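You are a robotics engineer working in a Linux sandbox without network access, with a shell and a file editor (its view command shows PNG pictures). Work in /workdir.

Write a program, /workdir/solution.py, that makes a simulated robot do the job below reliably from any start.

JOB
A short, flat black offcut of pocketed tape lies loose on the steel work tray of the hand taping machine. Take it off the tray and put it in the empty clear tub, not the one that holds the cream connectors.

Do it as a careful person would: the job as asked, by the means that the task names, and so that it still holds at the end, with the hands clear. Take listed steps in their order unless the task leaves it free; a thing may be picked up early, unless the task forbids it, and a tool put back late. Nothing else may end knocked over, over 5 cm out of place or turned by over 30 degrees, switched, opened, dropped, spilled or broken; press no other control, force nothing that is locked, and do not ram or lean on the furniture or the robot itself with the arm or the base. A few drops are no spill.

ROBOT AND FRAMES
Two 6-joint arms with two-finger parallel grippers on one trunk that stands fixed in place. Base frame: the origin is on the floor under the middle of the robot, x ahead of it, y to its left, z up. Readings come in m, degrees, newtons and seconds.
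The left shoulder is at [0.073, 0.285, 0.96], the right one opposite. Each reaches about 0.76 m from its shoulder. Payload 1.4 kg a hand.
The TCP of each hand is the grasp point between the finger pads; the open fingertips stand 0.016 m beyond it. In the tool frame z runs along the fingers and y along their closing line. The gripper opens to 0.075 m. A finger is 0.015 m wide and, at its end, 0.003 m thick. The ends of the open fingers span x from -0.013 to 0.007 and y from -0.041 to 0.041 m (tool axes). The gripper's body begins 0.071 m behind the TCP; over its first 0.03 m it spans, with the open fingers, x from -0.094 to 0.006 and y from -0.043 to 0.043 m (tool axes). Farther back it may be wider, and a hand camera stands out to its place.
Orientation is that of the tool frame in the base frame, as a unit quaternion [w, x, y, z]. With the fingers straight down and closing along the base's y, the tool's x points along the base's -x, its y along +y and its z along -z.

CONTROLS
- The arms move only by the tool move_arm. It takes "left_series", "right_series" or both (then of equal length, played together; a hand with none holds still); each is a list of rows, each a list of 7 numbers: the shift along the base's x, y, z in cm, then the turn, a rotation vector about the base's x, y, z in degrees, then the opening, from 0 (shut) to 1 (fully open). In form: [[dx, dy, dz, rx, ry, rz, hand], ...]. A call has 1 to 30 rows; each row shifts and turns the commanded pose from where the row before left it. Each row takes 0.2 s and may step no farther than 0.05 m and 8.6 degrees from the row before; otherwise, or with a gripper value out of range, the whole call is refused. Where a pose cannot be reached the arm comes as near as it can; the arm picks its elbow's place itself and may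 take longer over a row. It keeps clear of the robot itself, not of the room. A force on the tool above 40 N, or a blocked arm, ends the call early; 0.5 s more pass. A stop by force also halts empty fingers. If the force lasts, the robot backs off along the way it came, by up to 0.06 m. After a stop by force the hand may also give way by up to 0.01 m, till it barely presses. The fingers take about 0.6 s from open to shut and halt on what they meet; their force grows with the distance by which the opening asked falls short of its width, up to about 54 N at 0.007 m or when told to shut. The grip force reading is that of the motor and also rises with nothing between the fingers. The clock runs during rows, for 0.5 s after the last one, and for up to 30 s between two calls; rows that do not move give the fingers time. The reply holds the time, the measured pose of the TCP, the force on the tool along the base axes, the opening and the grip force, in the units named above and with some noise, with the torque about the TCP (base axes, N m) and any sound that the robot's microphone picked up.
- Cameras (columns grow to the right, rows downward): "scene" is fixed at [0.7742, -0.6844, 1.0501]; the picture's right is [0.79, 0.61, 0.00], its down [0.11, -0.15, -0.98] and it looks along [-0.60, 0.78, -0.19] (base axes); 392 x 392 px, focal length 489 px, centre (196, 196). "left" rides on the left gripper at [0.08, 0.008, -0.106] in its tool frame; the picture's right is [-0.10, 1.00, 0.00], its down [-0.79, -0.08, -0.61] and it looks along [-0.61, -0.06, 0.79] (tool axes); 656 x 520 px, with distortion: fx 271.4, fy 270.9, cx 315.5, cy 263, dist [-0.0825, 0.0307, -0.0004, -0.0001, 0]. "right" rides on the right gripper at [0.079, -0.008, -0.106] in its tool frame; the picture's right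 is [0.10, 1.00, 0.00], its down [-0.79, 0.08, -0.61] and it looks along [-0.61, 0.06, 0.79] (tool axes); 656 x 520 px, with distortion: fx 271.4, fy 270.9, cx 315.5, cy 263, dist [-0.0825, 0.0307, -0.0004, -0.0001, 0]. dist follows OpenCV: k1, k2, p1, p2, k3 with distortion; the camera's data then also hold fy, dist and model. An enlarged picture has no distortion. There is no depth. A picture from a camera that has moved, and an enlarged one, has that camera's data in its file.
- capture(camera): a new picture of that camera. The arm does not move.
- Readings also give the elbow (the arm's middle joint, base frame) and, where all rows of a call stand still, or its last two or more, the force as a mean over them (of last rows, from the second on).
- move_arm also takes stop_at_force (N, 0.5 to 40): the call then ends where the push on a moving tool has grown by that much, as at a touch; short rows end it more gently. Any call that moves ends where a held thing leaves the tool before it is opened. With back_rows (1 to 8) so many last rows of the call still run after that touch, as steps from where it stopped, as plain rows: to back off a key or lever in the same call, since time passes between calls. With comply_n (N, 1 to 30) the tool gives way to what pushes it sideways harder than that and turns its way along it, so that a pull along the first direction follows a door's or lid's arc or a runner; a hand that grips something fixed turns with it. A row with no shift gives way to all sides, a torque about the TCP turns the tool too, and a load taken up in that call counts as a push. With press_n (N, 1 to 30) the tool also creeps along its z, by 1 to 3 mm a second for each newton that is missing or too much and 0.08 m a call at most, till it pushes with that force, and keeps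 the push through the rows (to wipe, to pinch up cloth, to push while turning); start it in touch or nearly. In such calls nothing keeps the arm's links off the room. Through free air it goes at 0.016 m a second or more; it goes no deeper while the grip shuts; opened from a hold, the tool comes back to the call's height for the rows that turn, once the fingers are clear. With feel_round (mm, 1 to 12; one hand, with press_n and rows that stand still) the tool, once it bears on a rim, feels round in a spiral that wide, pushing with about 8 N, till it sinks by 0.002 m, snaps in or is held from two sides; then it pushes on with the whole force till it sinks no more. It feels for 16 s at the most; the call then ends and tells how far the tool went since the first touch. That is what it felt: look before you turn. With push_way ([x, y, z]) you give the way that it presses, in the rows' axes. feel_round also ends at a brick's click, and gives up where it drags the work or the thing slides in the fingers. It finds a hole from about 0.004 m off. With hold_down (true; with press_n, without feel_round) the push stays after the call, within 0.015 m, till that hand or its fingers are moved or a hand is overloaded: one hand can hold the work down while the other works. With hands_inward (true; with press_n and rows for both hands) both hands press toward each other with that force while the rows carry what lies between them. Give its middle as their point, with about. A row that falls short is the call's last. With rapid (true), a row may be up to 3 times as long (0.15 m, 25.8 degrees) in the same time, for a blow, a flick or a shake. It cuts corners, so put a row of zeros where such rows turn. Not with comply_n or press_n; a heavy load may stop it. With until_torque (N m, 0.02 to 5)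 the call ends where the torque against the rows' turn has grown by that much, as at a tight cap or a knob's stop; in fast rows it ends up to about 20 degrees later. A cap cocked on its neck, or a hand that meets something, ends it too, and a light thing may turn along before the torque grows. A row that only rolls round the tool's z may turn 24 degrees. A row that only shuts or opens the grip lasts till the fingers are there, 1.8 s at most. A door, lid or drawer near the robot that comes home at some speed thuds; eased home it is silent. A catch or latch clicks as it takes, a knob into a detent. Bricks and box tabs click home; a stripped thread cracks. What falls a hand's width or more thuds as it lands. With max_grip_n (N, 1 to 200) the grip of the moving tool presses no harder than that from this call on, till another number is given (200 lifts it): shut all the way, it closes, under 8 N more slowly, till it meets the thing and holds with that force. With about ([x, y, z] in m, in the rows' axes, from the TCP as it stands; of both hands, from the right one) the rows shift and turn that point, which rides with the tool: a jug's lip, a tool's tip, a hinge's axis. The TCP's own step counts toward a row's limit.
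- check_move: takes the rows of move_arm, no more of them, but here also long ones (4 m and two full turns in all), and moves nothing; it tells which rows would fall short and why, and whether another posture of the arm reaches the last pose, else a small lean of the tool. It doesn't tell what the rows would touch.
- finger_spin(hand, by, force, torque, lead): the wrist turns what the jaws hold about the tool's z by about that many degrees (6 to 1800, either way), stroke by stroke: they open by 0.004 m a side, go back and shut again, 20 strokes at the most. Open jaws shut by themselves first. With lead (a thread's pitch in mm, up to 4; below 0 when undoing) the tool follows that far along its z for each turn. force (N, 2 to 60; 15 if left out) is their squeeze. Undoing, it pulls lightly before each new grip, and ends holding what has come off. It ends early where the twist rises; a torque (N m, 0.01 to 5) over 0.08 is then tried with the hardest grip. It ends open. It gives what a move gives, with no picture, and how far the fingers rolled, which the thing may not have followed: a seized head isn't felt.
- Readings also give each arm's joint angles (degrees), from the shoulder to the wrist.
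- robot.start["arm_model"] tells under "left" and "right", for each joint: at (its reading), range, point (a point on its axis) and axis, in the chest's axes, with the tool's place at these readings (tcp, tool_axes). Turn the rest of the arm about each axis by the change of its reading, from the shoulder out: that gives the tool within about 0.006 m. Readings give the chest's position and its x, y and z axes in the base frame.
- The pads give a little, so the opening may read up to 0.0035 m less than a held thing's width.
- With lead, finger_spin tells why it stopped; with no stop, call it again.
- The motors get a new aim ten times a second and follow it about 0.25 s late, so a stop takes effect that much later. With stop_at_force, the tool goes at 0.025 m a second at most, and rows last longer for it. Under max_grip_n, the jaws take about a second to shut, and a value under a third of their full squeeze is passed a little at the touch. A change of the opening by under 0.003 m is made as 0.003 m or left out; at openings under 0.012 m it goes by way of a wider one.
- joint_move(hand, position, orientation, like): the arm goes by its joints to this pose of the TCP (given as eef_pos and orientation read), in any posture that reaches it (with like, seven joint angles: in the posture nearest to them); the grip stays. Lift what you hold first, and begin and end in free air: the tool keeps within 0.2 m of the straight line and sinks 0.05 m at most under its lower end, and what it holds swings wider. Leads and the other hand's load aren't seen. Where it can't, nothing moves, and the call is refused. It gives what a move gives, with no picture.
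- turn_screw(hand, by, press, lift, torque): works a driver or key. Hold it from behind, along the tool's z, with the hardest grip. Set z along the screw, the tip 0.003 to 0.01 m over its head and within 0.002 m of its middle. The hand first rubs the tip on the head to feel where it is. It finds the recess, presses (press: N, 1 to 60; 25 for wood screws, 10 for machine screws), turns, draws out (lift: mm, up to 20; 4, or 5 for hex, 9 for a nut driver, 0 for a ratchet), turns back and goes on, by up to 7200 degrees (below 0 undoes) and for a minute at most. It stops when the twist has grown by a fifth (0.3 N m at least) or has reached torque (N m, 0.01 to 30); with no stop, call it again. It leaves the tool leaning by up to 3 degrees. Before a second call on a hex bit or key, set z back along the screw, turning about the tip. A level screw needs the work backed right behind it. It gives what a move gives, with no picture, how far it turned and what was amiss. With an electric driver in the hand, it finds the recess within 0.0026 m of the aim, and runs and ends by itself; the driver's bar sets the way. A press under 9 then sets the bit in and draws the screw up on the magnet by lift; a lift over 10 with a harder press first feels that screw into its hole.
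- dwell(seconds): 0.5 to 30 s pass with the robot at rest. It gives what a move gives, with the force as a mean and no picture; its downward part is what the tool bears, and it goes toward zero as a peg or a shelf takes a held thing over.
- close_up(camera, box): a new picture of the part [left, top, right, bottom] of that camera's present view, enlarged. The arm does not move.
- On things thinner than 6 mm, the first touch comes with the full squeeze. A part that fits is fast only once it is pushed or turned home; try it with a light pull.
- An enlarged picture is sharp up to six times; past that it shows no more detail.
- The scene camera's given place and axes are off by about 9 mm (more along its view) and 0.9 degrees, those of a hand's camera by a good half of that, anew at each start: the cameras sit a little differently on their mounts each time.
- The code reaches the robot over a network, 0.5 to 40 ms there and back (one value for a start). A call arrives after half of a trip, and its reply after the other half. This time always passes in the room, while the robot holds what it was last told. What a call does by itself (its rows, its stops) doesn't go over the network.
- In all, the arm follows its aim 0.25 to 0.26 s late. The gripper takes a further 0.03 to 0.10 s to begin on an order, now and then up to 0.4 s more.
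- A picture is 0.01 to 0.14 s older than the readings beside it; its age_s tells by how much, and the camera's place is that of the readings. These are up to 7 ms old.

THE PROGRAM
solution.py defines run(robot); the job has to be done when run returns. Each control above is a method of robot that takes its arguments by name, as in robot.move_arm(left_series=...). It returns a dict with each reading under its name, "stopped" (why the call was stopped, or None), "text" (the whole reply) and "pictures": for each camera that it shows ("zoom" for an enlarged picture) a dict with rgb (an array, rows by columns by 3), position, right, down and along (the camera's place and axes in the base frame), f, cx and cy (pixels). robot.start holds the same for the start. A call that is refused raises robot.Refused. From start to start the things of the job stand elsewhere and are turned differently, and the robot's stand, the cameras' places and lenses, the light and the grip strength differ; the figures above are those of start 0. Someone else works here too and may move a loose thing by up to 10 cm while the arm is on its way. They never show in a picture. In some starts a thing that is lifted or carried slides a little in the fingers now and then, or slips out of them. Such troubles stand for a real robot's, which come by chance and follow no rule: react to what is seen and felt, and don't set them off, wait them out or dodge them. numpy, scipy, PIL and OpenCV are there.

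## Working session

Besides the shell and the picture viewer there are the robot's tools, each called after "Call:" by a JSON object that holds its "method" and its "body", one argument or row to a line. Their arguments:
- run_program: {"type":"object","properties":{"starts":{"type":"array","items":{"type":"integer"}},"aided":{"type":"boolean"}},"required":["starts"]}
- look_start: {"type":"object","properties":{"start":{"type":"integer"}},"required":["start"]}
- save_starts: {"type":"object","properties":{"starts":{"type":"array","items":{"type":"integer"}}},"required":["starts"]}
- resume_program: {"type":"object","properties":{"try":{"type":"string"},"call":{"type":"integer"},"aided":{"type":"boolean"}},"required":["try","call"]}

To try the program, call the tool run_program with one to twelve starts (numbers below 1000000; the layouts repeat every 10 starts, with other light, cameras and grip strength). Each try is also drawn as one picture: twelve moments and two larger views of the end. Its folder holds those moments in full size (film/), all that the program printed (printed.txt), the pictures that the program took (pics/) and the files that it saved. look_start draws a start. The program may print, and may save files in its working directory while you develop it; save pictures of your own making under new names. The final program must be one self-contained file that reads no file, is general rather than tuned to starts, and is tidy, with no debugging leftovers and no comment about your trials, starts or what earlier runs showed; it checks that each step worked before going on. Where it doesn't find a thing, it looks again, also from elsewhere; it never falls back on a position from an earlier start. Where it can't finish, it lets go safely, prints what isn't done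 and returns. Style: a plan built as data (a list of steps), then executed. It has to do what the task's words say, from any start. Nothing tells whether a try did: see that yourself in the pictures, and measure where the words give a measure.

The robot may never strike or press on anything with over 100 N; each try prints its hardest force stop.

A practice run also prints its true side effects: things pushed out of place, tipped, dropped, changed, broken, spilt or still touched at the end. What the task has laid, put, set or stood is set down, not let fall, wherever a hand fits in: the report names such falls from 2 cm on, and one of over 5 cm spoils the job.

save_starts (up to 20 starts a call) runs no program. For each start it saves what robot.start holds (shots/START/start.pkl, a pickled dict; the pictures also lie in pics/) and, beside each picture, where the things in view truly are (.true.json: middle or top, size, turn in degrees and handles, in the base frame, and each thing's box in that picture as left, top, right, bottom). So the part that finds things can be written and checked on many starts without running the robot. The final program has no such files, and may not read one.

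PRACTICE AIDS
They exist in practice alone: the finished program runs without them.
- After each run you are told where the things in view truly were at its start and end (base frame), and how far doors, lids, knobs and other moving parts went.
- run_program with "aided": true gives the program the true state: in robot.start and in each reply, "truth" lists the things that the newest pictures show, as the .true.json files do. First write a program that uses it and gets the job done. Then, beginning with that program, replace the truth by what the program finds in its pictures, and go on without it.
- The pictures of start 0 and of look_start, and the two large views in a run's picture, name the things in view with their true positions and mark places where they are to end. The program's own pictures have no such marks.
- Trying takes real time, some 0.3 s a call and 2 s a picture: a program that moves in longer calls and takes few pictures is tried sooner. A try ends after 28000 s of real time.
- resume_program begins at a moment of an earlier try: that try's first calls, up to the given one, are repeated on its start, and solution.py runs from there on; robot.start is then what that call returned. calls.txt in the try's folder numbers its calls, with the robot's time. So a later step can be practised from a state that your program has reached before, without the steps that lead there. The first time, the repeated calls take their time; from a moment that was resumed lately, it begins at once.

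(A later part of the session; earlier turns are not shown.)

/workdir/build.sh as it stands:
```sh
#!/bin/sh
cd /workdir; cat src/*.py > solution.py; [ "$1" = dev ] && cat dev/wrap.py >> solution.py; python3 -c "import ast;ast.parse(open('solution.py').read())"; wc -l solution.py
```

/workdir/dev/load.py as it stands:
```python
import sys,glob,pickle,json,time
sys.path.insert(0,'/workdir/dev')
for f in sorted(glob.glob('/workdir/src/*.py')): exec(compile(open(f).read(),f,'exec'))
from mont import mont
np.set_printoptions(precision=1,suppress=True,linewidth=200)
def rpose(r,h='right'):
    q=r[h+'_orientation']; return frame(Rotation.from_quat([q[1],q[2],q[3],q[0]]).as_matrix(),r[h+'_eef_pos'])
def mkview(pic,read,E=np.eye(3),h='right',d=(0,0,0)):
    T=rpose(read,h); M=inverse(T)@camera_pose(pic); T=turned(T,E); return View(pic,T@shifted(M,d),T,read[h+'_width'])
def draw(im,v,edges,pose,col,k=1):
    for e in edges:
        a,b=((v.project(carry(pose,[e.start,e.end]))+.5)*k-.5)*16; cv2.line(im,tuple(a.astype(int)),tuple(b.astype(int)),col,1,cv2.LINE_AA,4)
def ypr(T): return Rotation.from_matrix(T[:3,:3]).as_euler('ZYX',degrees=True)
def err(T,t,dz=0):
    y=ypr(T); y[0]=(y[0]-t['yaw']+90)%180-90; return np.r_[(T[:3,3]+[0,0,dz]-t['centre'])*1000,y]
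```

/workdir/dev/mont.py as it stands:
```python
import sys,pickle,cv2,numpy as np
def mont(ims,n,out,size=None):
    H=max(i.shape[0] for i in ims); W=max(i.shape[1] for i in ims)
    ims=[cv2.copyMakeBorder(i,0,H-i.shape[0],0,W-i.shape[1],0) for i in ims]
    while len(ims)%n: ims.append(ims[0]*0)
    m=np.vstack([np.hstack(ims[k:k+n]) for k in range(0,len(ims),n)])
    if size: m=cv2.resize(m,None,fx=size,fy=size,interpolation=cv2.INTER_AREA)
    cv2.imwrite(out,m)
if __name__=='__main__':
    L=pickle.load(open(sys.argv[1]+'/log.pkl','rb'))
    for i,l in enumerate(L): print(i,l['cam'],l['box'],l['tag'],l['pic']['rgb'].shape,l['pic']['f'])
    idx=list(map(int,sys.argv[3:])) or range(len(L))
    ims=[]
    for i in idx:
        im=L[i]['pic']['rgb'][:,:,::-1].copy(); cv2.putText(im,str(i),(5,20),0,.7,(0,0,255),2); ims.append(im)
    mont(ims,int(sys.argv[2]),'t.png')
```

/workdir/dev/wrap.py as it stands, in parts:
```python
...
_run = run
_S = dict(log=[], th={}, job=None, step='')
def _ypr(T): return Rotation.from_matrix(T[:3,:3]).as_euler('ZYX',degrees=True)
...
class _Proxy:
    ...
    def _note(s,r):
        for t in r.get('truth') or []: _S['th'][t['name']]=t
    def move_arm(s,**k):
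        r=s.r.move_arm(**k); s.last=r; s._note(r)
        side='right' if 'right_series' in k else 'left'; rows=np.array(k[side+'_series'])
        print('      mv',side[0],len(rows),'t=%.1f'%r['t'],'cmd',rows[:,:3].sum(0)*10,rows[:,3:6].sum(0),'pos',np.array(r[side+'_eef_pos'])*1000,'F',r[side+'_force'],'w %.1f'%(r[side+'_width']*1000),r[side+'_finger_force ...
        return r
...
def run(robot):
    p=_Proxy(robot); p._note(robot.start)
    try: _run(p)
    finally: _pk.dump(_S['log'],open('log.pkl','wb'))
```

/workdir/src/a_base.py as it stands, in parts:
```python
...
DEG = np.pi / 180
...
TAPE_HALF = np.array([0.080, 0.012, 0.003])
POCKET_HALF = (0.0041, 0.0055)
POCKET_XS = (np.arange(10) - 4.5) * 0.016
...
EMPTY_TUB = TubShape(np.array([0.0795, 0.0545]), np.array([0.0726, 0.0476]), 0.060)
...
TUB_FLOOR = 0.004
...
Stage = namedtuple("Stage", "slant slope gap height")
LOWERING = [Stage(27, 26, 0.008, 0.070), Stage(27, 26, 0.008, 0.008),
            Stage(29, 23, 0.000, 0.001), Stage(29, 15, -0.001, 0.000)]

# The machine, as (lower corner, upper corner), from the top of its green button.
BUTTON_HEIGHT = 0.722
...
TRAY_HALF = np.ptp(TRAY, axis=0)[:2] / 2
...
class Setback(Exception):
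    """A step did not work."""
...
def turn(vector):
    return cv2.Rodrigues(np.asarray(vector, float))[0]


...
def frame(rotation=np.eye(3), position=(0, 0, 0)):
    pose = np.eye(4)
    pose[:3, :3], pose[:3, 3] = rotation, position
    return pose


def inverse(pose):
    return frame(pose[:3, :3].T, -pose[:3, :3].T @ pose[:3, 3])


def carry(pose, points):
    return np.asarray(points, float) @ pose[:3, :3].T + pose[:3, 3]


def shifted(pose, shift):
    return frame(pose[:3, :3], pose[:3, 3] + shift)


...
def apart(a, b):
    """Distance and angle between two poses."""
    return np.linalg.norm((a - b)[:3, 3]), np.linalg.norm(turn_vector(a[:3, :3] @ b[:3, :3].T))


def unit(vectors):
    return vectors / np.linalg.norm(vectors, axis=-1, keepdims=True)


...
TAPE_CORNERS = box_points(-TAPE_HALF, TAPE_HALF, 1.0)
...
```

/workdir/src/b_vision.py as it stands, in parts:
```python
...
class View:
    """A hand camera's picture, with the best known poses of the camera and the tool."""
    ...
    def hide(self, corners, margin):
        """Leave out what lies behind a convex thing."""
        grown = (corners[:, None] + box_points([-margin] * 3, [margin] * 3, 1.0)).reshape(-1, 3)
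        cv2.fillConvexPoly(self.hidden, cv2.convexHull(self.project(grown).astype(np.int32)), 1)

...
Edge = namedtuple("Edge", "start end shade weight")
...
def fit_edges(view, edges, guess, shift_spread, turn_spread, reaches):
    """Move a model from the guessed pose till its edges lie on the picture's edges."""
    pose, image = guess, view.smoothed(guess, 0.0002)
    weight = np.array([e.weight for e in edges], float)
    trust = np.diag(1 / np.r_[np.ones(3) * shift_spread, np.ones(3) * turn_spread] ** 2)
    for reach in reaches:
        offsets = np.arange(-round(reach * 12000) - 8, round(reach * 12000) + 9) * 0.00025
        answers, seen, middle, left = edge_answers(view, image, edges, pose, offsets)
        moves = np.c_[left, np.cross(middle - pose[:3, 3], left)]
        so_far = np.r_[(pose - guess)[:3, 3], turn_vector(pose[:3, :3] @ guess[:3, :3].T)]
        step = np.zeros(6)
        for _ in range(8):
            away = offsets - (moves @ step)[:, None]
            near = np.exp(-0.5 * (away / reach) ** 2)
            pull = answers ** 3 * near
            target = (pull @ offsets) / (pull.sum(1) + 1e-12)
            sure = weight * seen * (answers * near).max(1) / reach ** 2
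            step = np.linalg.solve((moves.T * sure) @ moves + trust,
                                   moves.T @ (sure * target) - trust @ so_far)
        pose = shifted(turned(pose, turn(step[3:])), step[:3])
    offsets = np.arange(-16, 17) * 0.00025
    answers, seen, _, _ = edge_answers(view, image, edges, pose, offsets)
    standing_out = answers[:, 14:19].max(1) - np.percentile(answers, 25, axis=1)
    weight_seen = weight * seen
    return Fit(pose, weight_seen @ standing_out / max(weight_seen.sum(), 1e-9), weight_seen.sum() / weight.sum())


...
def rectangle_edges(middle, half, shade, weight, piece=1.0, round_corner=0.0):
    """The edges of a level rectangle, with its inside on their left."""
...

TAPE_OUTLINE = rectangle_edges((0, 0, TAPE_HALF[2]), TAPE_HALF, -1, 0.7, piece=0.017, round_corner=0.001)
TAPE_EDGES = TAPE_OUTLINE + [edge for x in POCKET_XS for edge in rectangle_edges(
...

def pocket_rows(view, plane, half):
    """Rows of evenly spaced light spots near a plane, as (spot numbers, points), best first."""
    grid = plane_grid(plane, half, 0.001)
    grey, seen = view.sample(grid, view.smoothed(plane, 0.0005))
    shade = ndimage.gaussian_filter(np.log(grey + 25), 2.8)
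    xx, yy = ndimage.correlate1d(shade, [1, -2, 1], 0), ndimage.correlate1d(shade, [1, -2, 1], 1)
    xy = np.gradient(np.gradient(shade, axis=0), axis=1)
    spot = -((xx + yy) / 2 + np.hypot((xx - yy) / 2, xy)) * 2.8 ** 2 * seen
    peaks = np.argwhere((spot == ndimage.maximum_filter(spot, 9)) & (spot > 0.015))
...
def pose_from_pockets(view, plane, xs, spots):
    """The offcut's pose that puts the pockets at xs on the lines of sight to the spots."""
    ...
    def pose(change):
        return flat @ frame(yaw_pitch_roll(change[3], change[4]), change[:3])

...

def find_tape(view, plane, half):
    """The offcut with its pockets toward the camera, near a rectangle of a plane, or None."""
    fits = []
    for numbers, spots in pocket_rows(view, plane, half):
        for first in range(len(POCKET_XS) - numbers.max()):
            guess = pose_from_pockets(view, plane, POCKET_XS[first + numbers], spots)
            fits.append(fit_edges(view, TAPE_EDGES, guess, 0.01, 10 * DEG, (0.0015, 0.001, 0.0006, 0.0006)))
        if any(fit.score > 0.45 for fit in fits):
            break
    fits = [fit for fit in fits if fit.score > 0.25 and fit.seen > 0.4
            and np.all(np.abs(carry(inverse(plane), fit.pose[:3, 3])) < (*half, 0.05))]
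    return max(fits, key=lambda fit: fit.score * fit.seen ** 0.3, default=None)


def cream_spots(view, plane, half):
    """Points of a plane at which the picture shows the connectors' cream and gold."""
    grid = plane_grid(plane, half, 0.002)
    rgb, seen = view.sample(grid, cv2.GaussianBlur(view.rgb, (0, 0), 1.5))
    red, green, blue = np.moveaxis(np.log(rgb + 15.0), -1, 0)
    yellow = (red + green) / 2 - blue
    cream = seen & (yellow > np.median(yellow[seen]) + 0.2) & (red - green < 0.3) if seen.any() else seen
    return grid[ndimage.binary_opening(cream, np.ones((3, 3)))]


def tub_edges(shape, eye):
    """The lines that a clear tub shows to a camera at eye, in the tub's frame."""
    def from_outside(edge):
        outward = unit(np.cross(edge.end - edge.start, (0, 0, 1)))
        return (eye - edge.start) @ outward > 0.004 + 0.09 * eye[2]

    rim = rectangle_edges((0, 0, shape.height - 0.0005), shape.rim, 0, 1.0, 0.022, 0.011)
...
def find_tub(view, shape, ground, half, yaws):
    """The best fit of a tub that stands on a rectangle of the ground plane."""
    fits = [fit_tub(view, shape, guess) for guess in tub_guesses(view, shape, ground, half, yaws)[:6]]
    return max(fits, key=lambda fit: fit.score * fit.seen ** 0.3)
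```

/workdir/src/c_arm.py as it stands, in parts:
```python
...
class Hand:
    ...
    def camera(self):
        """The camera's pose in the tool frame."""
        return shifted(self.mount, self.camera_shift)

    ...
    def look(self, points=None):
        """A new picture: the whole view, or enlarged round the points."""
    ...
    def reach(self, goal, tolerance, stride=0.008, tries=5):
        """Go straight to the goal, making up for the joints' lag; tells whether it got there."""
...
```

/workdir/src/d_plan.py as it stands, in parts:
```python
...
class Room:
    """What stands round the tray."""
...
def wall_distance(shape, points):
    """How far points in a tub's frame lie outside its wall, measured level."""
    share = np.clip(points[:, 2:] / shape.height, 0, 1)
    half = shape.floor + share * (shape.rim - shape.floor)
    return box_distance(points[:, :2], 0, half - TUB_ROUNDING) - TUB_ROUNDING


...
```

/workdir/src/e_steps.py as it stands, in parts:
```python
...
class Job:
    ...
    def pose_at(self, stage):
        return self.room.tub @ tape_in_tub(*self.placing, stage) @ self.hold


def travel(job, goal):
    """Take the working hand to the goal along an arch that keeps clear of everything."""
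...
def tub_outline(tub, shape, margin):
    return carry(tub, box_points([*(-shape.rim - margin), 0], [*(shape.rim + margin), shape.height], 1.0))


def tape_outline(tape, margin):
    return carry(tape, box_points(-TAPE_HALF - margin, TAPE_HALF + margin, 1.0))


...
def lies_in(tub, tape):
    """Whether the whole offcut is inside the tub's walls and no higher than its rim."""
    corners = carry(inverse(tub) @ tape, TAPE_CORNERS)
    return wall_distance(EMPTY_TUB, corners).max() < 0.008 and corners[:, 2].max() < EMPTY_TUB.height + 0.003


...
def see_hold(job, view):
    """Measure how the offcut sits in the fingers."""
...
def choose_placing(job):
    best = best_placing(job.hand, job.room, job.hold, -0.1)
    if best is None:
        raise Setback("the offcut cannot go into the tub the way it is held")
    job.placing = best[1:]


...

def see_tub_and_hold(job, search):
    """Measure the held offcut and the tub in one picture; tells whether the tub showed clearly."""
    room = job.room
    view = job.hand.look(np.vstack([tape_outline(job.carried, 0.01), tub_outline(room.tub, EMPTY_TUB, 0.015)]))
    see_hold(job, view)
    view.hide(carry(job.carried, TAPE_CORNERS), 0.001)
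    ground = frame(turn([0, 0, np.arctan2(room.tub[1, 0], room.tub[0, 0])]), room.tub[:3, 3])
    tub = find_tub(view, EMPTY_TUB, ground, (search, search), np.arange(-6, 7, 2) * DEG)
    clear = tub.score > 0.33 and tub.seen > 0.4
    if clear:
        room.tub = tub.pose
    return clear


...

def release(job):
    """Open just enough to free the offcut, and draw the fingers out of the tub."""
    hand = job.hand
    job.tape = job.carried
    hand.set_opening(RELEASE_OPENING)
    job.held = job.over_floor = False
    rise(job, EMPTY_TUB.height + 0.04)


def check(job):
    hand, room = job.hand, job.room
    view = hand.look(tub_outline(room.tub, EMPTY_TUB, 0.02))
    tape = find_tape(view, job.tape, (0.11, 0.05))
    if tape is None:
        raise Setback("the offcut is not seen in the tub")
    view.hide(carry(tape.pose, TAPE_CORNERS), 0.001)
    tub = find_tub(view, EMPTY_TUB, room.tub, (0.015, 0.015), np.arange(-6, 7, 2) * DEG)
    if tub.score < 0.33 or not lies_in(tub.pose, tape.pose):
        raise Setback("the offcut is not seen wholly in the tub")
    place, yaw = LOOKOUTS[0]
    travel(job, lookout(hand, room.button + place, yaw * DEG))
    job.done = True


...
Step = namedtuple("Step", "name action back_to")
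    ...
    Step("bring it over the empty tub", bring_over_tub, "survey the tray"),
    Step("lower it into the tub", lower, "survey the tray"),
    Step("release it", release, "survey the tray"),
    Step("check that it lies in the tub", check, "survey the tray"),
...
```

View /workdir/t.png

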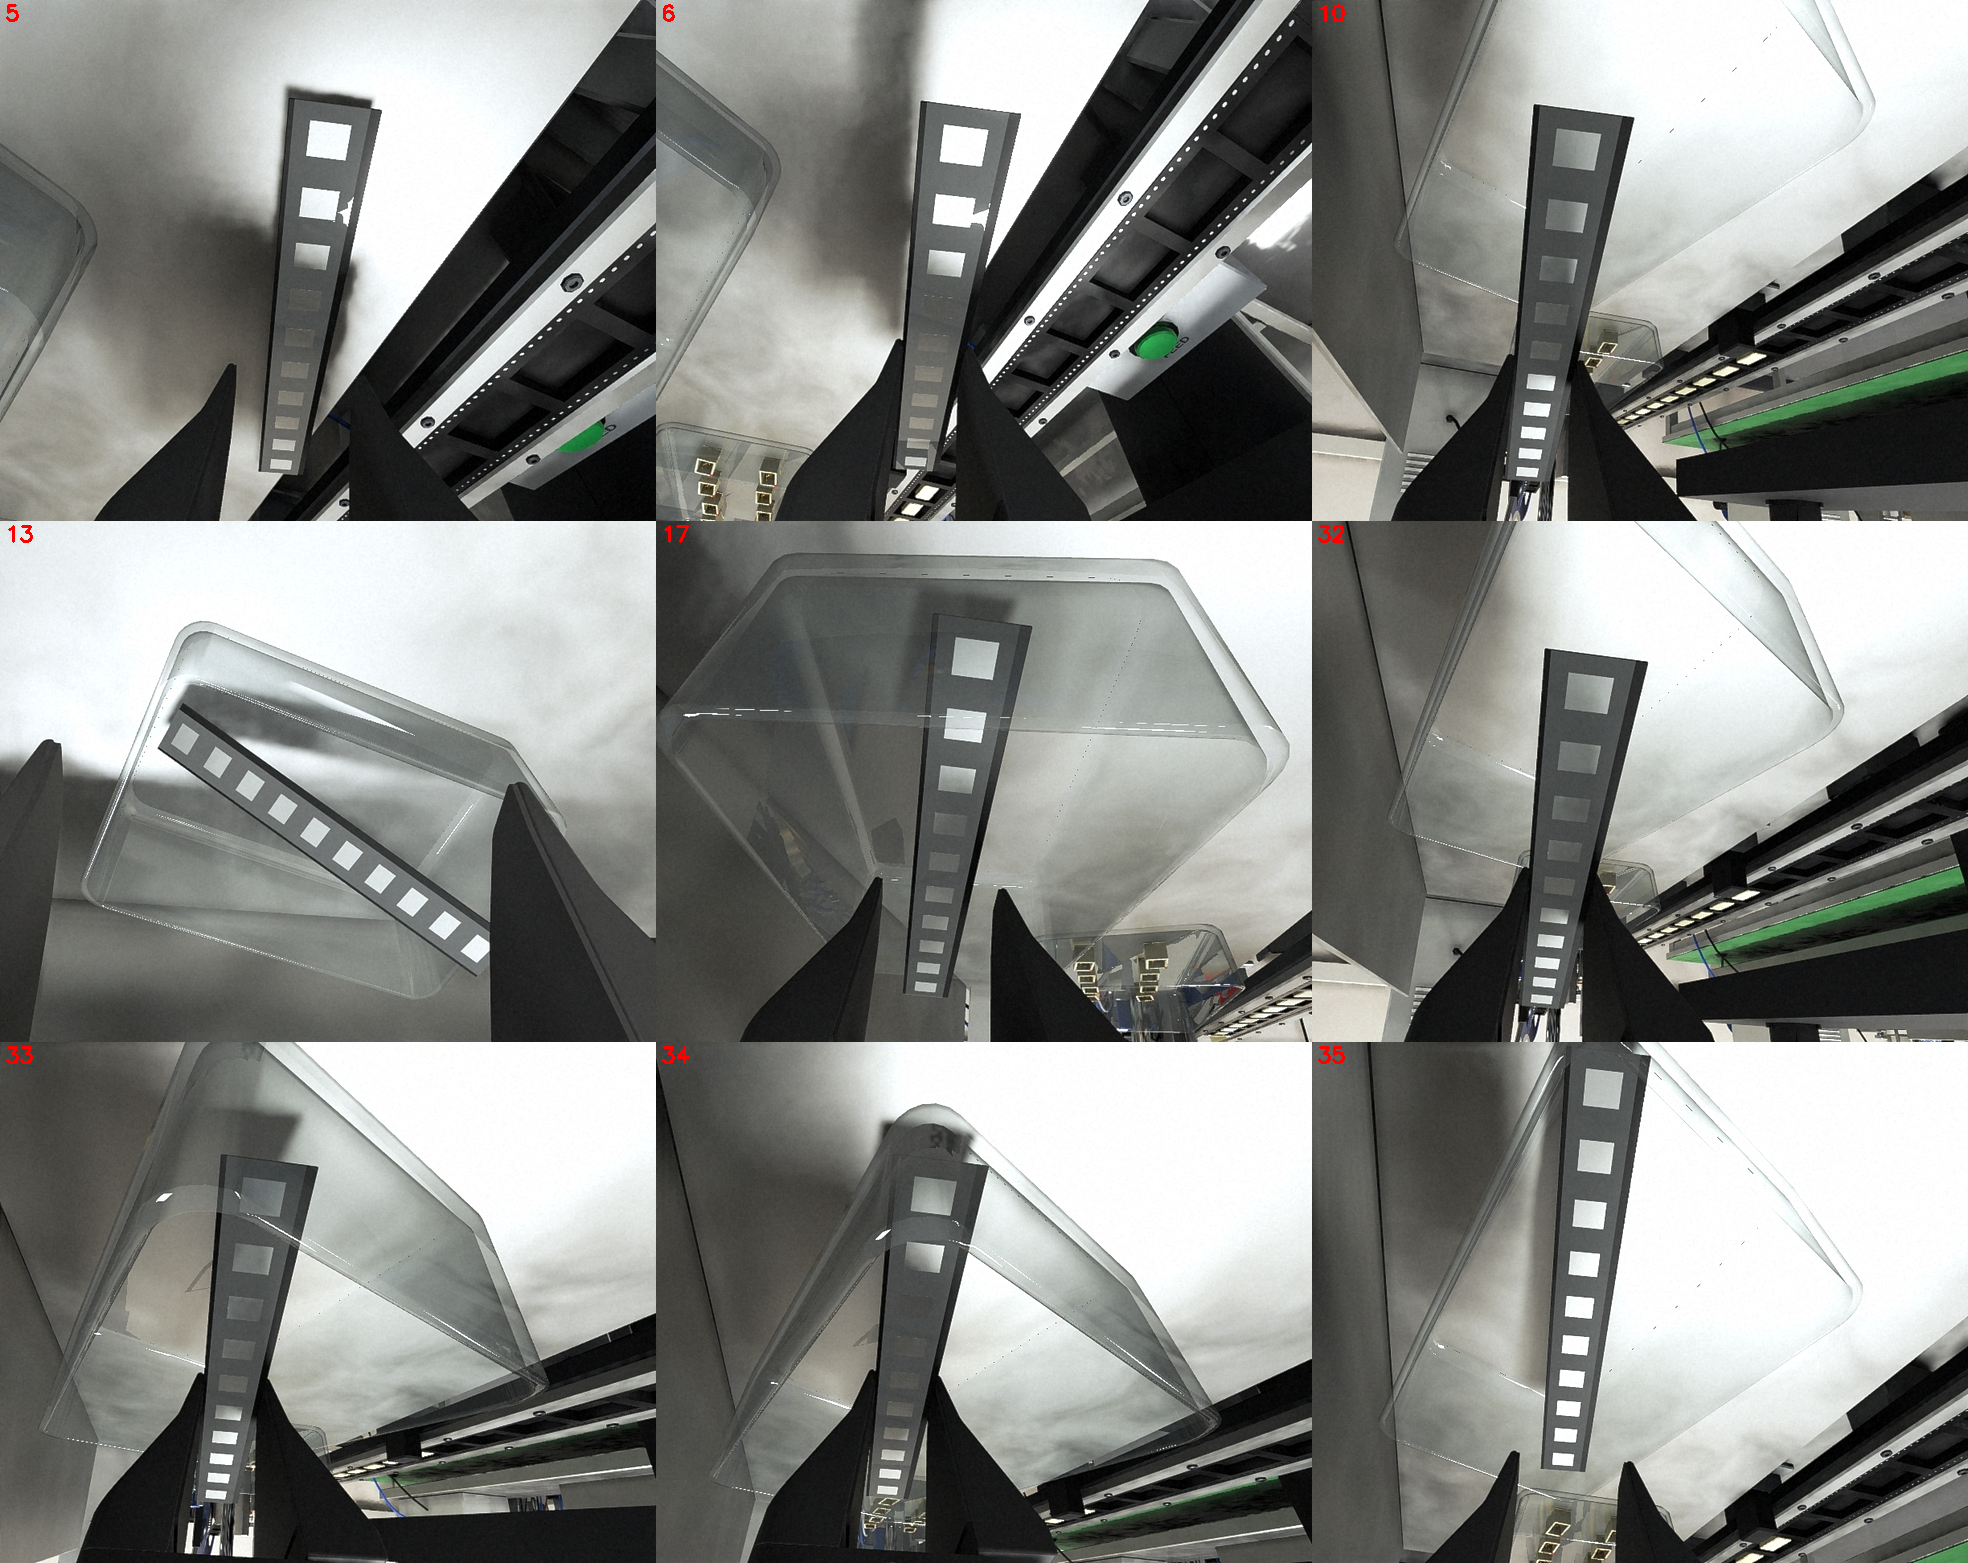

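```bash
cd /workdir && python3 - <<'EOF'
p='/workdir/src/b_vision.py'; s=open(p).read()
a=s.index("TAPE_OUTLINE ="); b=s.index("def pocket_rows")
s=s[:a]+'''POCKET_EDGES = [edge for x in POCKET_XS for edge in rectangle_edges(
    (x, 0, TAPE_HALF[2]), POCKET_HALF, 1, 1.0, round_corner=0.001)]


def faces(edge, eye):
    """Whether the side under an outline's edge is turned toward the eye, and by how much."""
    return (eye - edge.start) @ unit(np.cross(edge.end - edge.start, (0, 0, 1)))


def tape_edges(eye):
    """The offcut's outline as seen from eye, and its pockets; its ends count most."""
    edges = []
    for edge in rectangle_edges((0, 0, TAPE_HALF[2]), TAPE_HALF, -1, 0.7, piece=0.017, round_corner=0.001):
        drop = np.array([0, 0, 2 * TAPE_HALF[2] * (faces(edge, eye) > 0)])
        is_end = edge.start[0] == edge.end[0]
        edges.append(Edge(edge.start - drop, edge.end - drop, edge.shade, 1.5 if is_end else edge.weight))
    return edges + POCKET_EDGES


def fit_tape(view, guess, reaches=(0.0015, 0.001, 0.0006, 0.0006)):
    edges = tape_edges(carry(inverse(guess), view.camera[:3, 3]))
    return fit_edges(view, edges, guess, 0.01, 10 * DEG, reaches)


def evidence(fit):
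    return fit.score * fit.seen


'''+s[b:]
a=s.index("def find_tape("); b=s.index("def cream_spots")
s=s[:a]+'''def find_tape(view, plane, half):
    """The offcut near a rectangle of a plane, whose middle is where it is most expected, or None."""
    fits = [fit_tape(view, plane, (0.003, 0.002, 0.0012, 0.0008, 0.0006))]
    for numbers, spots in pocket_rows(view, plane, half):
        first = (len(POCKET_XS) - 1 - numbers.max()) // 2
        fits.append(fit_tape(view, pose_from_pockets(view, plane, POCKET_XS[first + numbers], spots)))
    fits = [fit for fit in fits if np.all(np.abs(carry(inverse(plane), fit.pose[:3, 3])) < (*half, 0.05))]
    if not fits:
        return None
    best = max(fits, key=evidence)
    pitch = POCKET_XS[1] - POCKET_XS[0]
    best = max((fit_tape(view, best.pose @ frame(position=(pockets * pitch, 0, 0))) for pockets in range(-3, 4)),
               key=evidence)
    return best if best.score > 0.3 and best.seen > 0.5 else None


'''+s[b:]
s=s.replace('''    def from_outside(edge):
        outward = unit(np.cross(edge.end - edge.start, (0, 0, 1)))
        return (eye - edge.start) @ outward > 0.004 + 0.09 * eye[2]
''','''    def from_outside(edge):
        return faces(edge, eye) > 0.004 + 0.09 * eye[2]
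''')
open(p,'w').write(s)

p='/workdir/src/a_base.py'; s=open(p).read()
a=s.index("LOWERING = ["); b=s.index("# The machine, as")
s=s[:a]+'''ABOVE = Stage(27, 26, 0.008, 0.075)
INSIDE = Stage(27, 26, 0.008, 0.008)
SEATED = Stage(29, 23, 0.000, 0.001)
FLATTENED = Stage(29, 15, -0.001, 0.000)
LOWERING = [ABOVE, INSIDE, SEATED, FLATTENED]

'''+s[b:]
open(p,'w').write(s)

p='/workdir/src/e_steps.py'; s=open(p).read()
a=s.index("def see_tub_and_hold("); b=s.index("def release(")
s=s[:a]+'''def see_tub(job, view, tape, search):
    """Measure the tub afresh in a picture that also shows the offcut; tells whether it showed clearly."""
    room = job.room
    view.hide(carry(tape, TAPE_CORNERS), 0.001)
    ground = frame(turn([0, 0, np.arctan2(room.tub[1, 0], room.tub[0, 0])]), room.tub[:3, 3])
    tub = find_tub(view, EMPTY_TUB, ground, (search, search), np.arange(-9, 10, 3) * DEG)
    clear = tub.score > 0.33 and tub.seen > 0.4
    if clear:
        room.tub = tub.pose
    return clear


def see_tub_and_hold(job, search):
    view = job.hand.look(np.vstack([tape_outline(job.carried, 0.01), tub_outline(job.room.tub, EMPTY_TUB, 0.015)]))
    see_hold(job, view)
    return see_tub(job, view, job.carried, search)


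def bring_over_tub(job):
    """Hold the offcut sloping over the tub, with its low end over a corner."""
    for _ in range(3):
        choose_placing(job)
        goal = job.pose_at(ABOVE)
        travel(job, goal)
        if not see_tub_and_hold(job, 0.11):
            raise Setback("the tub is no longer where it was")
        distance, angle = apart(goal, job.pose_at(ABOVE))
        if distance < 0.02 and angle < 8 * DEG:
            return
    raise Setback("the offcut did not come over the tub")


def lower(job):
    """Take the low end down inside the tub."""
    hand = job.hand
    if np.linalg.norm((hand.pose - job.pose_at(ABOVE))[:2, 3]) > 0.006:
        hand.reach(job.pose_at(ABOVE), 0.006, tries=2)
    hand.reach(job.pose_at(INSIDE), 0.004, tries=3)
    see_tub_and_hold(job, 0.008)
    low_end = carry(inverse(job.room.tub) @ job.carried, (TAPE_HALF[0], 0, 0))
    if wall_distance(EMPTY_TUB, low_end[None])[0] > 0 or low_end[2] > 0.04:
        raise Setback("the offcut's low end did not go into the tub")
    job.over_floor = True


def seat(job):
    """Set the low end on the floor in the corner, then bring the other end under the rim."""
    for nudge in (0, 0.002, 0.004):
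        for stage in (SEATED, FLATTENED):
            goal = job.pose_at(stage._replace(gap=stage.gap - nudge))
            job.hand.reach(goal, 0.003, stride=0.005, tries=3)
        see_tub_and_hold(job, 0.008)
        lowest = carry(inverse(job.room.tub) @ job.carried, TAPE_CORNERS)[:, 2].min()
        if lies_in(job.room.tub, job.carried) and lowest < TUB_FLOOR + 0.008:
            return
    raise Setback("the offcut did not go under the rim")


'''+s[b:]
s=s.replace('''    view.hide(carry(tape.pose, TAPE_CORNERS), 0.001)
    tub = find_tub(view, EMPTY_TUB, room.tub, (0.015, 0.015), np.arange(-6, 7, 2) * DEG)
    if tub.score < 0.33 or not lies_in(tub.pose, tape.pose):
''','''    if not see_tub(job, view, tape.pose, 0.015) or not lies_in(room.tub, tape.pose):
''')
s=s.replace('''    Step("lower it into the tub", lower, "survey the tray"),
''','''    Step("lower one end into the tub", lower, "survey the tray"),
    Step("seat it under the rim", seat, "survey the tray"),
''')
open(p,'w').write(s)
EOF
cat > dev/t8.py <<'EOF'
exec(open('/workdir/dev/load.py').read())
for d in sys.argv[1:]:
    L=pickle.load(open(d+'/log.pkl','rb'))
    for i,l in enumerate(L):
        th={t['name']:t for t in l['truth'] or []}
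        if 'tape sample' not in th: continue
        v=View(l['pic'],l['camera'],l['tool'],l['opening']); t0=time.time()
        if l['held']: f=find_tape(v,l['tool']@inverse(l['hold']),(.11,.03))
        elif l['tag'].startswith('survey'): f=find_tape(v,shifted(Room(l['button']).tray,(0,0,.02)),TRAY_HALF+.03)
        else: f=find_tape(v,l['tape'],(.11,.05))
        print(d,i,l['tag'][:10],f and (err(f.pose,th['tape sample']),'%.2f %.2f'%(f.score,f.seen)),th['tape sample'].get('tilt'),'%.2fs'%(time.time()-t0))
EOF
python3 dev/t8.py runs/008_start9 runs/008_start6; ./build.sh dev
```

```text
runs/008_start9 0 survey the (array([ 4.9,  8. , -2.3,  0.4,  0.3,  5.5]), '0.63 1.00') 0 0.37s
runs/008_start9 1 survey the (array([ 1.1,  5.9, -1.9,  0.4,  0.3,  0. ]), '0.76 1.00') 0 0.35s
runs/008_start9 2 survey the None 0 0.23s
runs/008_start9 3 line up ov (array([-2.6,  4.6,  0.6,  0.4, -0.2, -2.2]), '0.62 1.00') 0 0.27s
runs/008_start9 4 line up ov (array([-3. ,  4.2, -0.1,  0.5, -0.2, -3.5]), '0.60 1.00') 0 0.25s
runs/008_start9 5 line up ov (array([-2.7,  3.9, -0.4,  0.4, -0. , -3.6]), '0.60 1.00') 0 0.34s
runs/008_start9 6 lift the o (array([-3. ,  4.5, -2. , -0.4,  1. , -6.4]), '0.53 0.86') 1 0.22s
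runs/008_start9 7 bring it o (array([  0.3,   5.7,   0.2,  -0.3,  25.2, -13.8]), '0.69 0.86') 27 0.25s
runs/008_start9 8 bring it o (array([ -5.1,   6.8,  -0.3,  -0.2,  27.7, -10.8]), '0.65 0.86') 26 0.27s
runs/008_start9 9 bring it o (array([  0.5,   7.8,   1.6,  -0.9,  25.1, -12. ]), '0.61 0.86') 24 0.27s
runs/008_start9 10 bring it o (array([-3.8,  4.6,  0.2, -0.1, 28.1, -6.4]), '0.65 0.86') 27 0.31s
runs/008_start9 11 survey the (array([ 1.6,  5.2, -1.3,  1.2, 23.7, -0.3]), '0.56 0.89') 22 0.35s
runs/008_start9 12 survey the (array([  0.5,   5.3,  -0.4,   0.5, -22.7,   2.7]), '0.64 0.89') 22 0.33s
runs/008_start9 13 survey the (array([ 0.3,  5. , -0.5,  0.4, 22.5, -3.4]), '0.64 0.90') 22 0.28s
runs/008_start9 14 line up ov (array([ -2.5,   5.8,   0.4,   0.1, -22.2,   5.2]), '0.72 0.86') 22 0.23s
runs/008_start9 15 line up ov (array([-1.9,  5.8,  0.1, -0.1, 22.5, -7.5]), '0.66 1.00') 22 0.23s
runs/008_start9 16 line up ov (array([-2.3,  6.2, -0.2,  0.1, 22.5, -6.6]), '0.64 1.00') 22 0.24s
runs/008_start9 17 line up ov (array([ -1.8,   6.7,   0. ,   0.2, -22.8,   7.8]), '0.62 1.00') 22 0.22s
runs/008_start9 18 lift the o (array([-0.7,  6.1,  1.2, -0.2, 23.2, -3.4]), '0.63 0.85') 22 0.27s
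runs/008_start9 19 bring it o (array([ -3.4,   4. ,  -0. ,  -0.5, -27.6,  11.8]), '0.64 0.86') 26 0.20s
runs/008_start9 20 bring it o (array([ 0.2,  8. ,  0.8, -0.9, 24.8, -7.2]), '0.60 0.84') 24 0.24s
runs/008_start9 21 bring it o (array([-2.5,  3.3, -0.3, -0.2, 27.7, -2.8]), '0.66 0.85') 27 0.24s
runs/008_start9 22 bring it o (array([-0.3,  7.2,  1.6, -0.2, 25.6, -8.3]), '0.60 0.86') 24 0.19s
runs/008_start9 23 survey the (array([  1.8,   4.9,  -0.3,   0.6, -23.9,  -0.2]), '0.55 0.86') 22 0.31s
runs/008_start9 24 survey the (array([  0.7,   5. ,   0.5,   0.1, -23. ,   2.7]), '0.64 0.86') 22 0.25s
runs/008_start9 25 survey the (array([  0.5,   4.7,   0.2,  -0.3, -22.4,   3.4]), '0.64 0.89') 22 0.22s
runs/008_start9 26 line up ov (array([  3.7,  19.1,   7.1,  -0.6, -22.7,   8.5]), '0.64 0.95') 22 0.22s
runs/008_start9 27 line up ov (array([ -1.8,   5.2,   0.4,  -0.6, -22.6,   7.6]), '0.65 1.00') 22 0.20s
runs/008_start9 28 line up ov (array([ -1.3,   5.3,   0.1,  -0.6, -22.7,   6.9]), '0.63 1.00') 22 0.23s
runs/008_start9 29 line up ov (array([-1.3,  5.3,  0.3, -0.6, 22.9, -7.6]), '0.62 1.00') 22 0.24s
runs/008_start9 30 lift the o (array([-0.3,  5.7,  1. , -0.9, 23.2, -3.8]), '0.63 0.84') 22 0.22s
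runs/008_start9 31 bring it o (array([-3.8,  4.9,  0.2, -0.1, 27.6, -1.8]), '0.65 0.84') 27 0.24s
runs/008_start9 32 bring it o (array([-3.7,  6.2, -0.3, -0.3, 26.8, -9.9]), '0.64 0.85') 26 0.23s
runs/008_start9 33 lower it i (array([-3.2,  4.9, -0.7, -0.7, 26.3, -7.7]), '0.60 0.86') 26 0.22s
runs/008_start9 34 lower it i (array([-3.9,  5.8, -1.1, -0.3, 15.3, -1.4]), '0.53 0.86') 15 0.21s
runs/008_start9 35 check that (array([-3.8,  4. ,  0.5, -0.3, 13.8, -3.4]), '0.77 0.97') 14 0.20s
runs/008_start6 0 survey the (array([-0.3,  2.2,  1.5, -0.1, -0.3,  6.6]), '0.64 1.00') 0 0.29s
runs/008_start6 1 survey the (array([ 4. ,  2. , -1.3, -0.1, -0.2, -0.8]), '0.75 1.00') 0 0.27s
runs/008_start6 2 survey the None 0 0.16s
runs/008_start6 3 line up ov (array([ 2.8,  2. ,  2. ,  0.5, -0.9, -5.6]), '0.64 1.00') 0 0.20s
runs/008_start6 4 line up ov (array([ 2.2,  2.1,  1.9,  0.4, -0.8, -5.4]), '0.54 1.00') 0 0.21s
runs/008_start6 5 line up ov (array([ 1.6,  2.2,  1.7,  0.3, -0.8, -5.9]), '0.53 1.00') 0 0.21s
runs/008_start6 6 lift the o (array([-0.6,  0.7,  1.5,  2.4, -0.2,  1.9]), '0.42 0.85') 1 0.21s
runs/008_start6 7 bring it o (array([ 1.9,  1.2, -1.3, -0.6, 24.6, -3.1]), '0.62 0.83') 24 0.20s
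runs/008_start6 8 lower it i (array([ 1.3,  2.4, -1. , -0.4, 26.4, -3.2]), '0.61 0.83') 26 0.20s
runs/008_start6 9 lower it i (array([ 0.3,  3.5,  0.2, -0.5, 13.6,  3.1]), '0.52 0.86') 14 0.19s
runs/008_start6 10 check that (array([ 2.6,  1.9,  1.4,  0.3, 13.2, -2.5]), '0.74 0.95') 14 0.18s
1182 solution.py
```

```bash
cd /workdir && python3 - <<'EOF'
p='/workdir/src/b_vision.py'; s=open(p).read()
s=s.replace("    return fit.score * fit.seen\n","    return fit.score * fit.seen ** 0.4\n")
s=s.replace("    return max(fits, key=lambda fit: fit.score * fit.seen ** 0.3)","    return max(fits, key=evidence)")
s=s.replace('''    trust = np.diag(1 / np.r_[np.ones(3) * shift_spread, np.ones(3) * turn_spread] ** 2)
''','''    trust = np.eye(6) / shift_spread ** 2
    trust[3:, 3:] = guess[:3, :3] / np.square(turn_spread) @ guess[:3, :3].T
''')
s=s.replace("guess, 0.01, 10 * DEG, reaches)","guess, 0.01, np.array([1.5, 10, 10]) * DEG, reaches)")
open(p,'w').write(s)
EOF
python3 dev/t8.py runs/008_start9 runs/008_start6 | cut -c6-; ./build.sh dev;  python3 dev/mont.py runs/008_start6 3 5 6 7 8 9 10 >/dev/null
```

```text
008_start9 0 survey the (array([ 4.8,  8. , -2.3,  0.4,  0.3,  0.4]), '0.64 1.00') 0 0.30s
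008_start9 1 survey the (array([ 1.1,  5.9, -1.9,  0.4,  0.3, -0. ]), '0.76 1.00') 0 0.26s
008_start9 2 survey the None 0 0.17s
008_start9 3 line up ov (array([-2.5,  4.5,  0.7,  0.5, -0.3, -0.1]), '0.62 1.00') 0 0.20s
008_start9 4 line up ov (array([-2.8,  4.2, -0. ,  0.5, -0.3, -0.1]), '0.60 1.00') 0 0.20s
008_start9 5 line up ov (array([-2.5,  3.9, -0.2,  0.4, -0.2, -0.1]), '0.60 1.00') 0 0.26s
008_start9 6 lift the o (array([-2.8,  4.5, -1.9, -0.4,  0.8, -0.4]), '0.54 0.86') 1 0.20s
008_start9 7 bring it o (array([  0.3,   5.6,   0.2,  -0.3,  25.2, -12.1]), '0.69 0.86') 27 0.22s
008_start9 8 bring it o (array([-4.7,  6.7, -0.3, -0.2, 27.3, -0.6]), '0.66 0.86') 26 0.20s
008_start9 9 bring it o (array([ 0.7,  7.4,  1.7, -0.9, 24.6, -1.5]), '0.63 0.86') 24 0.22s
008_start9 10 bring it o (array([-3.5,  4.6,  0.2, -0.1, 28. ,  0.6]), '0.66 0.86') 27 0.25s
008_start9 11 survey the (array([ 1.7,  5.2, -1.4,  1.1, 23.5, -0. ]), '0.56 0.89') 22 0.27s
008_start9 12 survey the (array([  0.7,   5.3,  -0.6,   0.5, -22.7,   0.4]), '0.64 0.89') 22 0.27s
008_start9 13 survey the (array([ 0.4,  5. , -0.6,  0.5, 22.6, -1.3]), '0.63 0.90') 22 0.24s
008_start9 14 line up ov (array([ -2.3,   5.7,   0.4,   0.1, -22.3,   0.7]), '0.72 0.86') 22 0.19s
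008_start9 15 line up ov (array([-1.6,  5.6,  0.1, -0.1, 22.4, -0.9]), '0.67 1.00') 22 0.20s
008_start9 16 line up ov (array([-2.1,  6.1, -0.1,  0.1, 22.4, -0.8]), '0.65 1.00') 22 0.19s
008_start9 17 line up ov (array([ -1.6,   6.5,   0.1,   0.2, -22.6,   0.9]), '0.63 1.00') 22 0.22s
008_start9 18 lift the o (array([-0.6,  6. ,  1.2, -0.2, 23.2, -0.1]), '0.63 0.85') 22 0.29s
008_start9 19 bring it o (array([ -2.9,   4.2,  -0.1,  -0.5, -27.6,   0.8]), '0.65 0.85') 26 0.22s
008_start9 20 bring it o (array([ 0.5,  7.9,  0.8, -1. , 25. , -1.7]), '0.61 0.84') 24 0.24s
008_start9 21 bring it o (array([-2.4,  3.3, -0.3, -0.3, 27.8,  0.2]), '0.66 0.85') 27 0.24s
008_start9 22 bring it o (array([-0.1,  7. ,  1.6, -0.2, 25.7, -1.2]), '0.61 0.87') 24 0.22s
008_start9 23 survey the (array([  1.8,   4.9,  -0.4,   0.7, -23.9,  -0.1]), '0.55 0.86') 22 0.31s
008_start9 24 survey the (array([  0.8,   5. ,   0.4,   0.1, -23. ,   0.6]), '0.64 0.85') 22 0.21s
008_start9 25 survey the (array([  0.7,   4.8,   0. ,  -0.3, -22.4,   1.5]), '0.64 0.89') 22 0.20s
008_start9 26 line up ov (array([-2.1,  5.5,  0.9, -0.7, 22.5, -0.9]), '0.71 0.86') 22 0.19s
008_start9 27 line up ov (array([ -1.6,   5. ,   0.4,  -0.6, -22.5,   0.8]), '0.66 1.00') 22 0.18s
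008_start9 28 line up ov (array([ -1.1,   5.2,   0.2,  -0.6, -22.7,   0.8]), '0.64 1.00') 22 0.23s
008_start9 29 line up ov (array([-1.1,  5.1,  0.3, -0.6, 22.7, -0.9]), '0.63 1.00') 22 0.25s
008_start9 30 lift the o (array([-0.2,  5.6,  1. , -0.9, 23.2, -0.4]), '0.63 0.84') 22 0.24s
008_start9 31 bring it o (array([-3.7,  5. ,  0.2, -0.1, 27.6,  0.2]), '0.65 0.84') 27 0.26s
008_start9 32 bring it o (array([-3.3,  6.2, -0.3, -0.3, 26.6, -1.9]), '0.64 0.85') 26 0.22s
008_start9 33 lower it i (array([-2.9,  4.9, -0.7, -0.7, 26.3, -1.2]), '0.61 0.87') 26 0.24s
008_start9 34 lower it i (array([-3.8,  5.8, -1.1, -0.3, 15.3, -0.3]), '0.53 0.86') 15 0.23s
008_start9 35 check that (array([-3.6,  4. ,  0.5, -0.3, 13.8, -0.2]), '0.77 0.97') 14 0.21s
008_start6 0 survey the (array([-0.5,  2.1,  1.5, -0.1, -0.3,  0.2]), '0.65 1.00') 0 0.32s
008_start6 1 survey the (array([ 4. ,  2. , -1.3, -0.1, -0.2, -0.1]), '0.75 1.00') 0 0.28s
008_start6 2 survey the None 0 0.15s
008_start6 3 line up ov (array([ 3. ,  2.1,  2.3,  0.5, -1.2, -0.1]), '0.64 1.00') 0 0.21s
008_start6 4 line up ov (array([ 2.5,  2.1,  2.1,  0.5, -1. , -0.2]), '0.55 1.00') 0 0.22s
008_start6 5 line up ov (array([ 1.8,  2.2,  1.8,  0.3, -1.1, -0.3]), '0.54 1.00') 0 0.25s
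008_start6 6 lift the o (array([-0.7,  0.6,  1.5,  2.4, -0.1,  1.1]), '0.42 0.85') 1 0.25s
008_start6 7 bring it o (array([ 2.2,  1.1, -1.3, -0.7, 24.6,  4.2]), '0.63 0.83') 24 0.23s
008_start6 8 lower it i (array([ 1.6,  2.3, -0.9, -0.4, 26.3,  3.7]), '0.61 0.83') 26 0.22s
008_start6 9 lower it i (array([ 0.3,  3.5,  0.2, -0.5, 13.6,  3.6]), '0.52 0.86') 14 0.22s
008_start6 10 check that (array([ 2.9,  1.8,  1.3,  0.3, 13.5,  3.3]), '0.74 0.94') 14 0.21s
1183 solution.py
```

View /workdir/t.png

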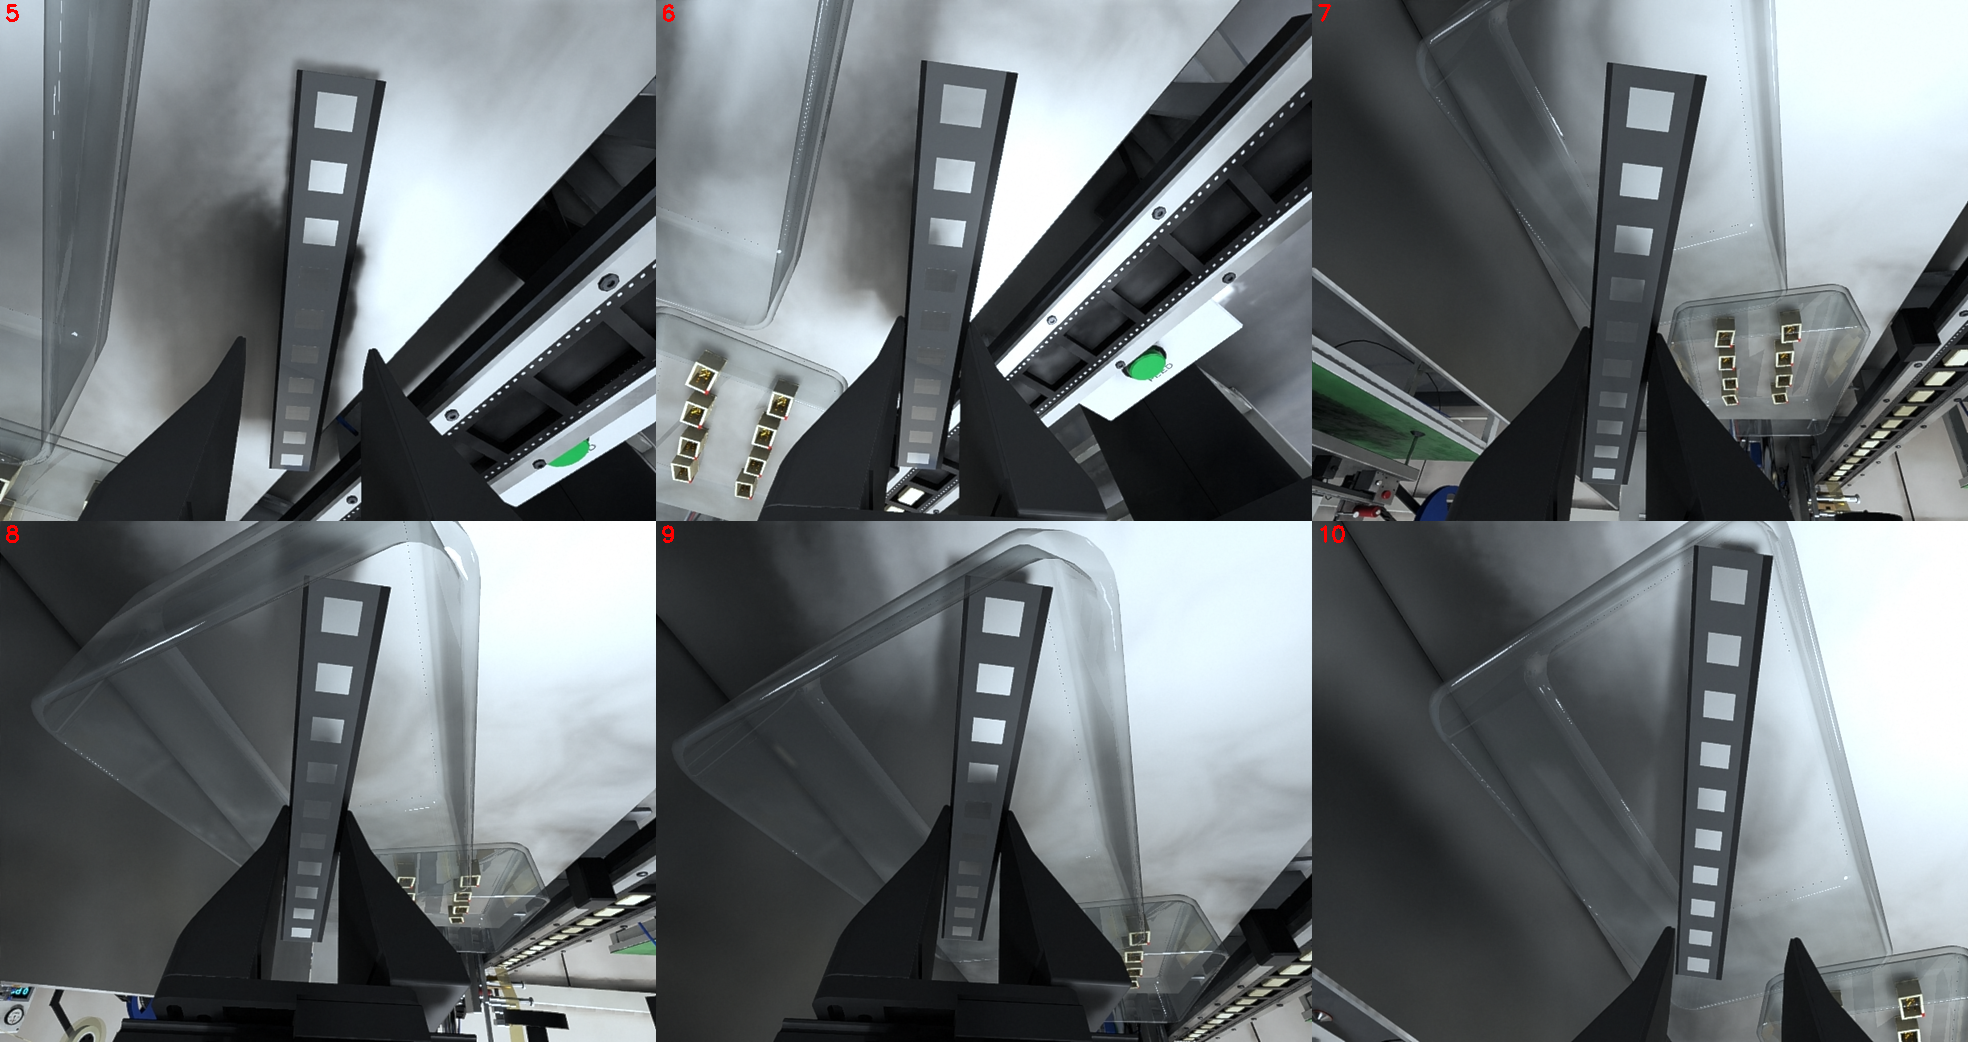

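```bash
cd /workdir && python3 - <<'EOF'
p='/workdir/src/b_vision.py'; s=open(p).read()
s=s.replace("    fits = [fit_tape(view, plane, (0.003, 0.002, 0.0012, 0.0008, 0.0006))]\n","    fits = [fit_tape(view, plane), fit_tape(view, plane, (0.003, 0.002, 0.0012, 0.0008, 0.0006))]\n")
open(p,'w').write(s)
p='/workdir/dev/wrap.py'; s=open(p).read()
s=s.replace("    finally: _pk.dump(_S['log'],open('log.pkl','wb'))","    finally:\n        _pk.dump(_S['log'],open('log.pkl','wb')); _pk.dump(_S['mv'],open('mv.pkl','wb')); print(' '*1500)")
s=s.replace("_S = dict(log=[],","_S = dict(mv=[], log=[],")
s=s.replace("        r=s.r.move_arm(**k); s.last=r; s._note(r)\n","        r=s.r.move_arm(**k); _S['mv'].append((k,{a:b for a,b in r.items() if a!='pictures'},_S['step'])); s.last=r; s._note(r)\n")
open(p,'w').write(s)
EOF
python3 dev/t8.py runs/008_start6 | sed -n 7p; ./build.sh dev
```

```text
runs/008_start6 6 lift the o (array([1.2, 1.7, 1.4, 0.3, 0.1, 1. ]), '0.47 0.83') 1 0.27s
1184 solution.py
```

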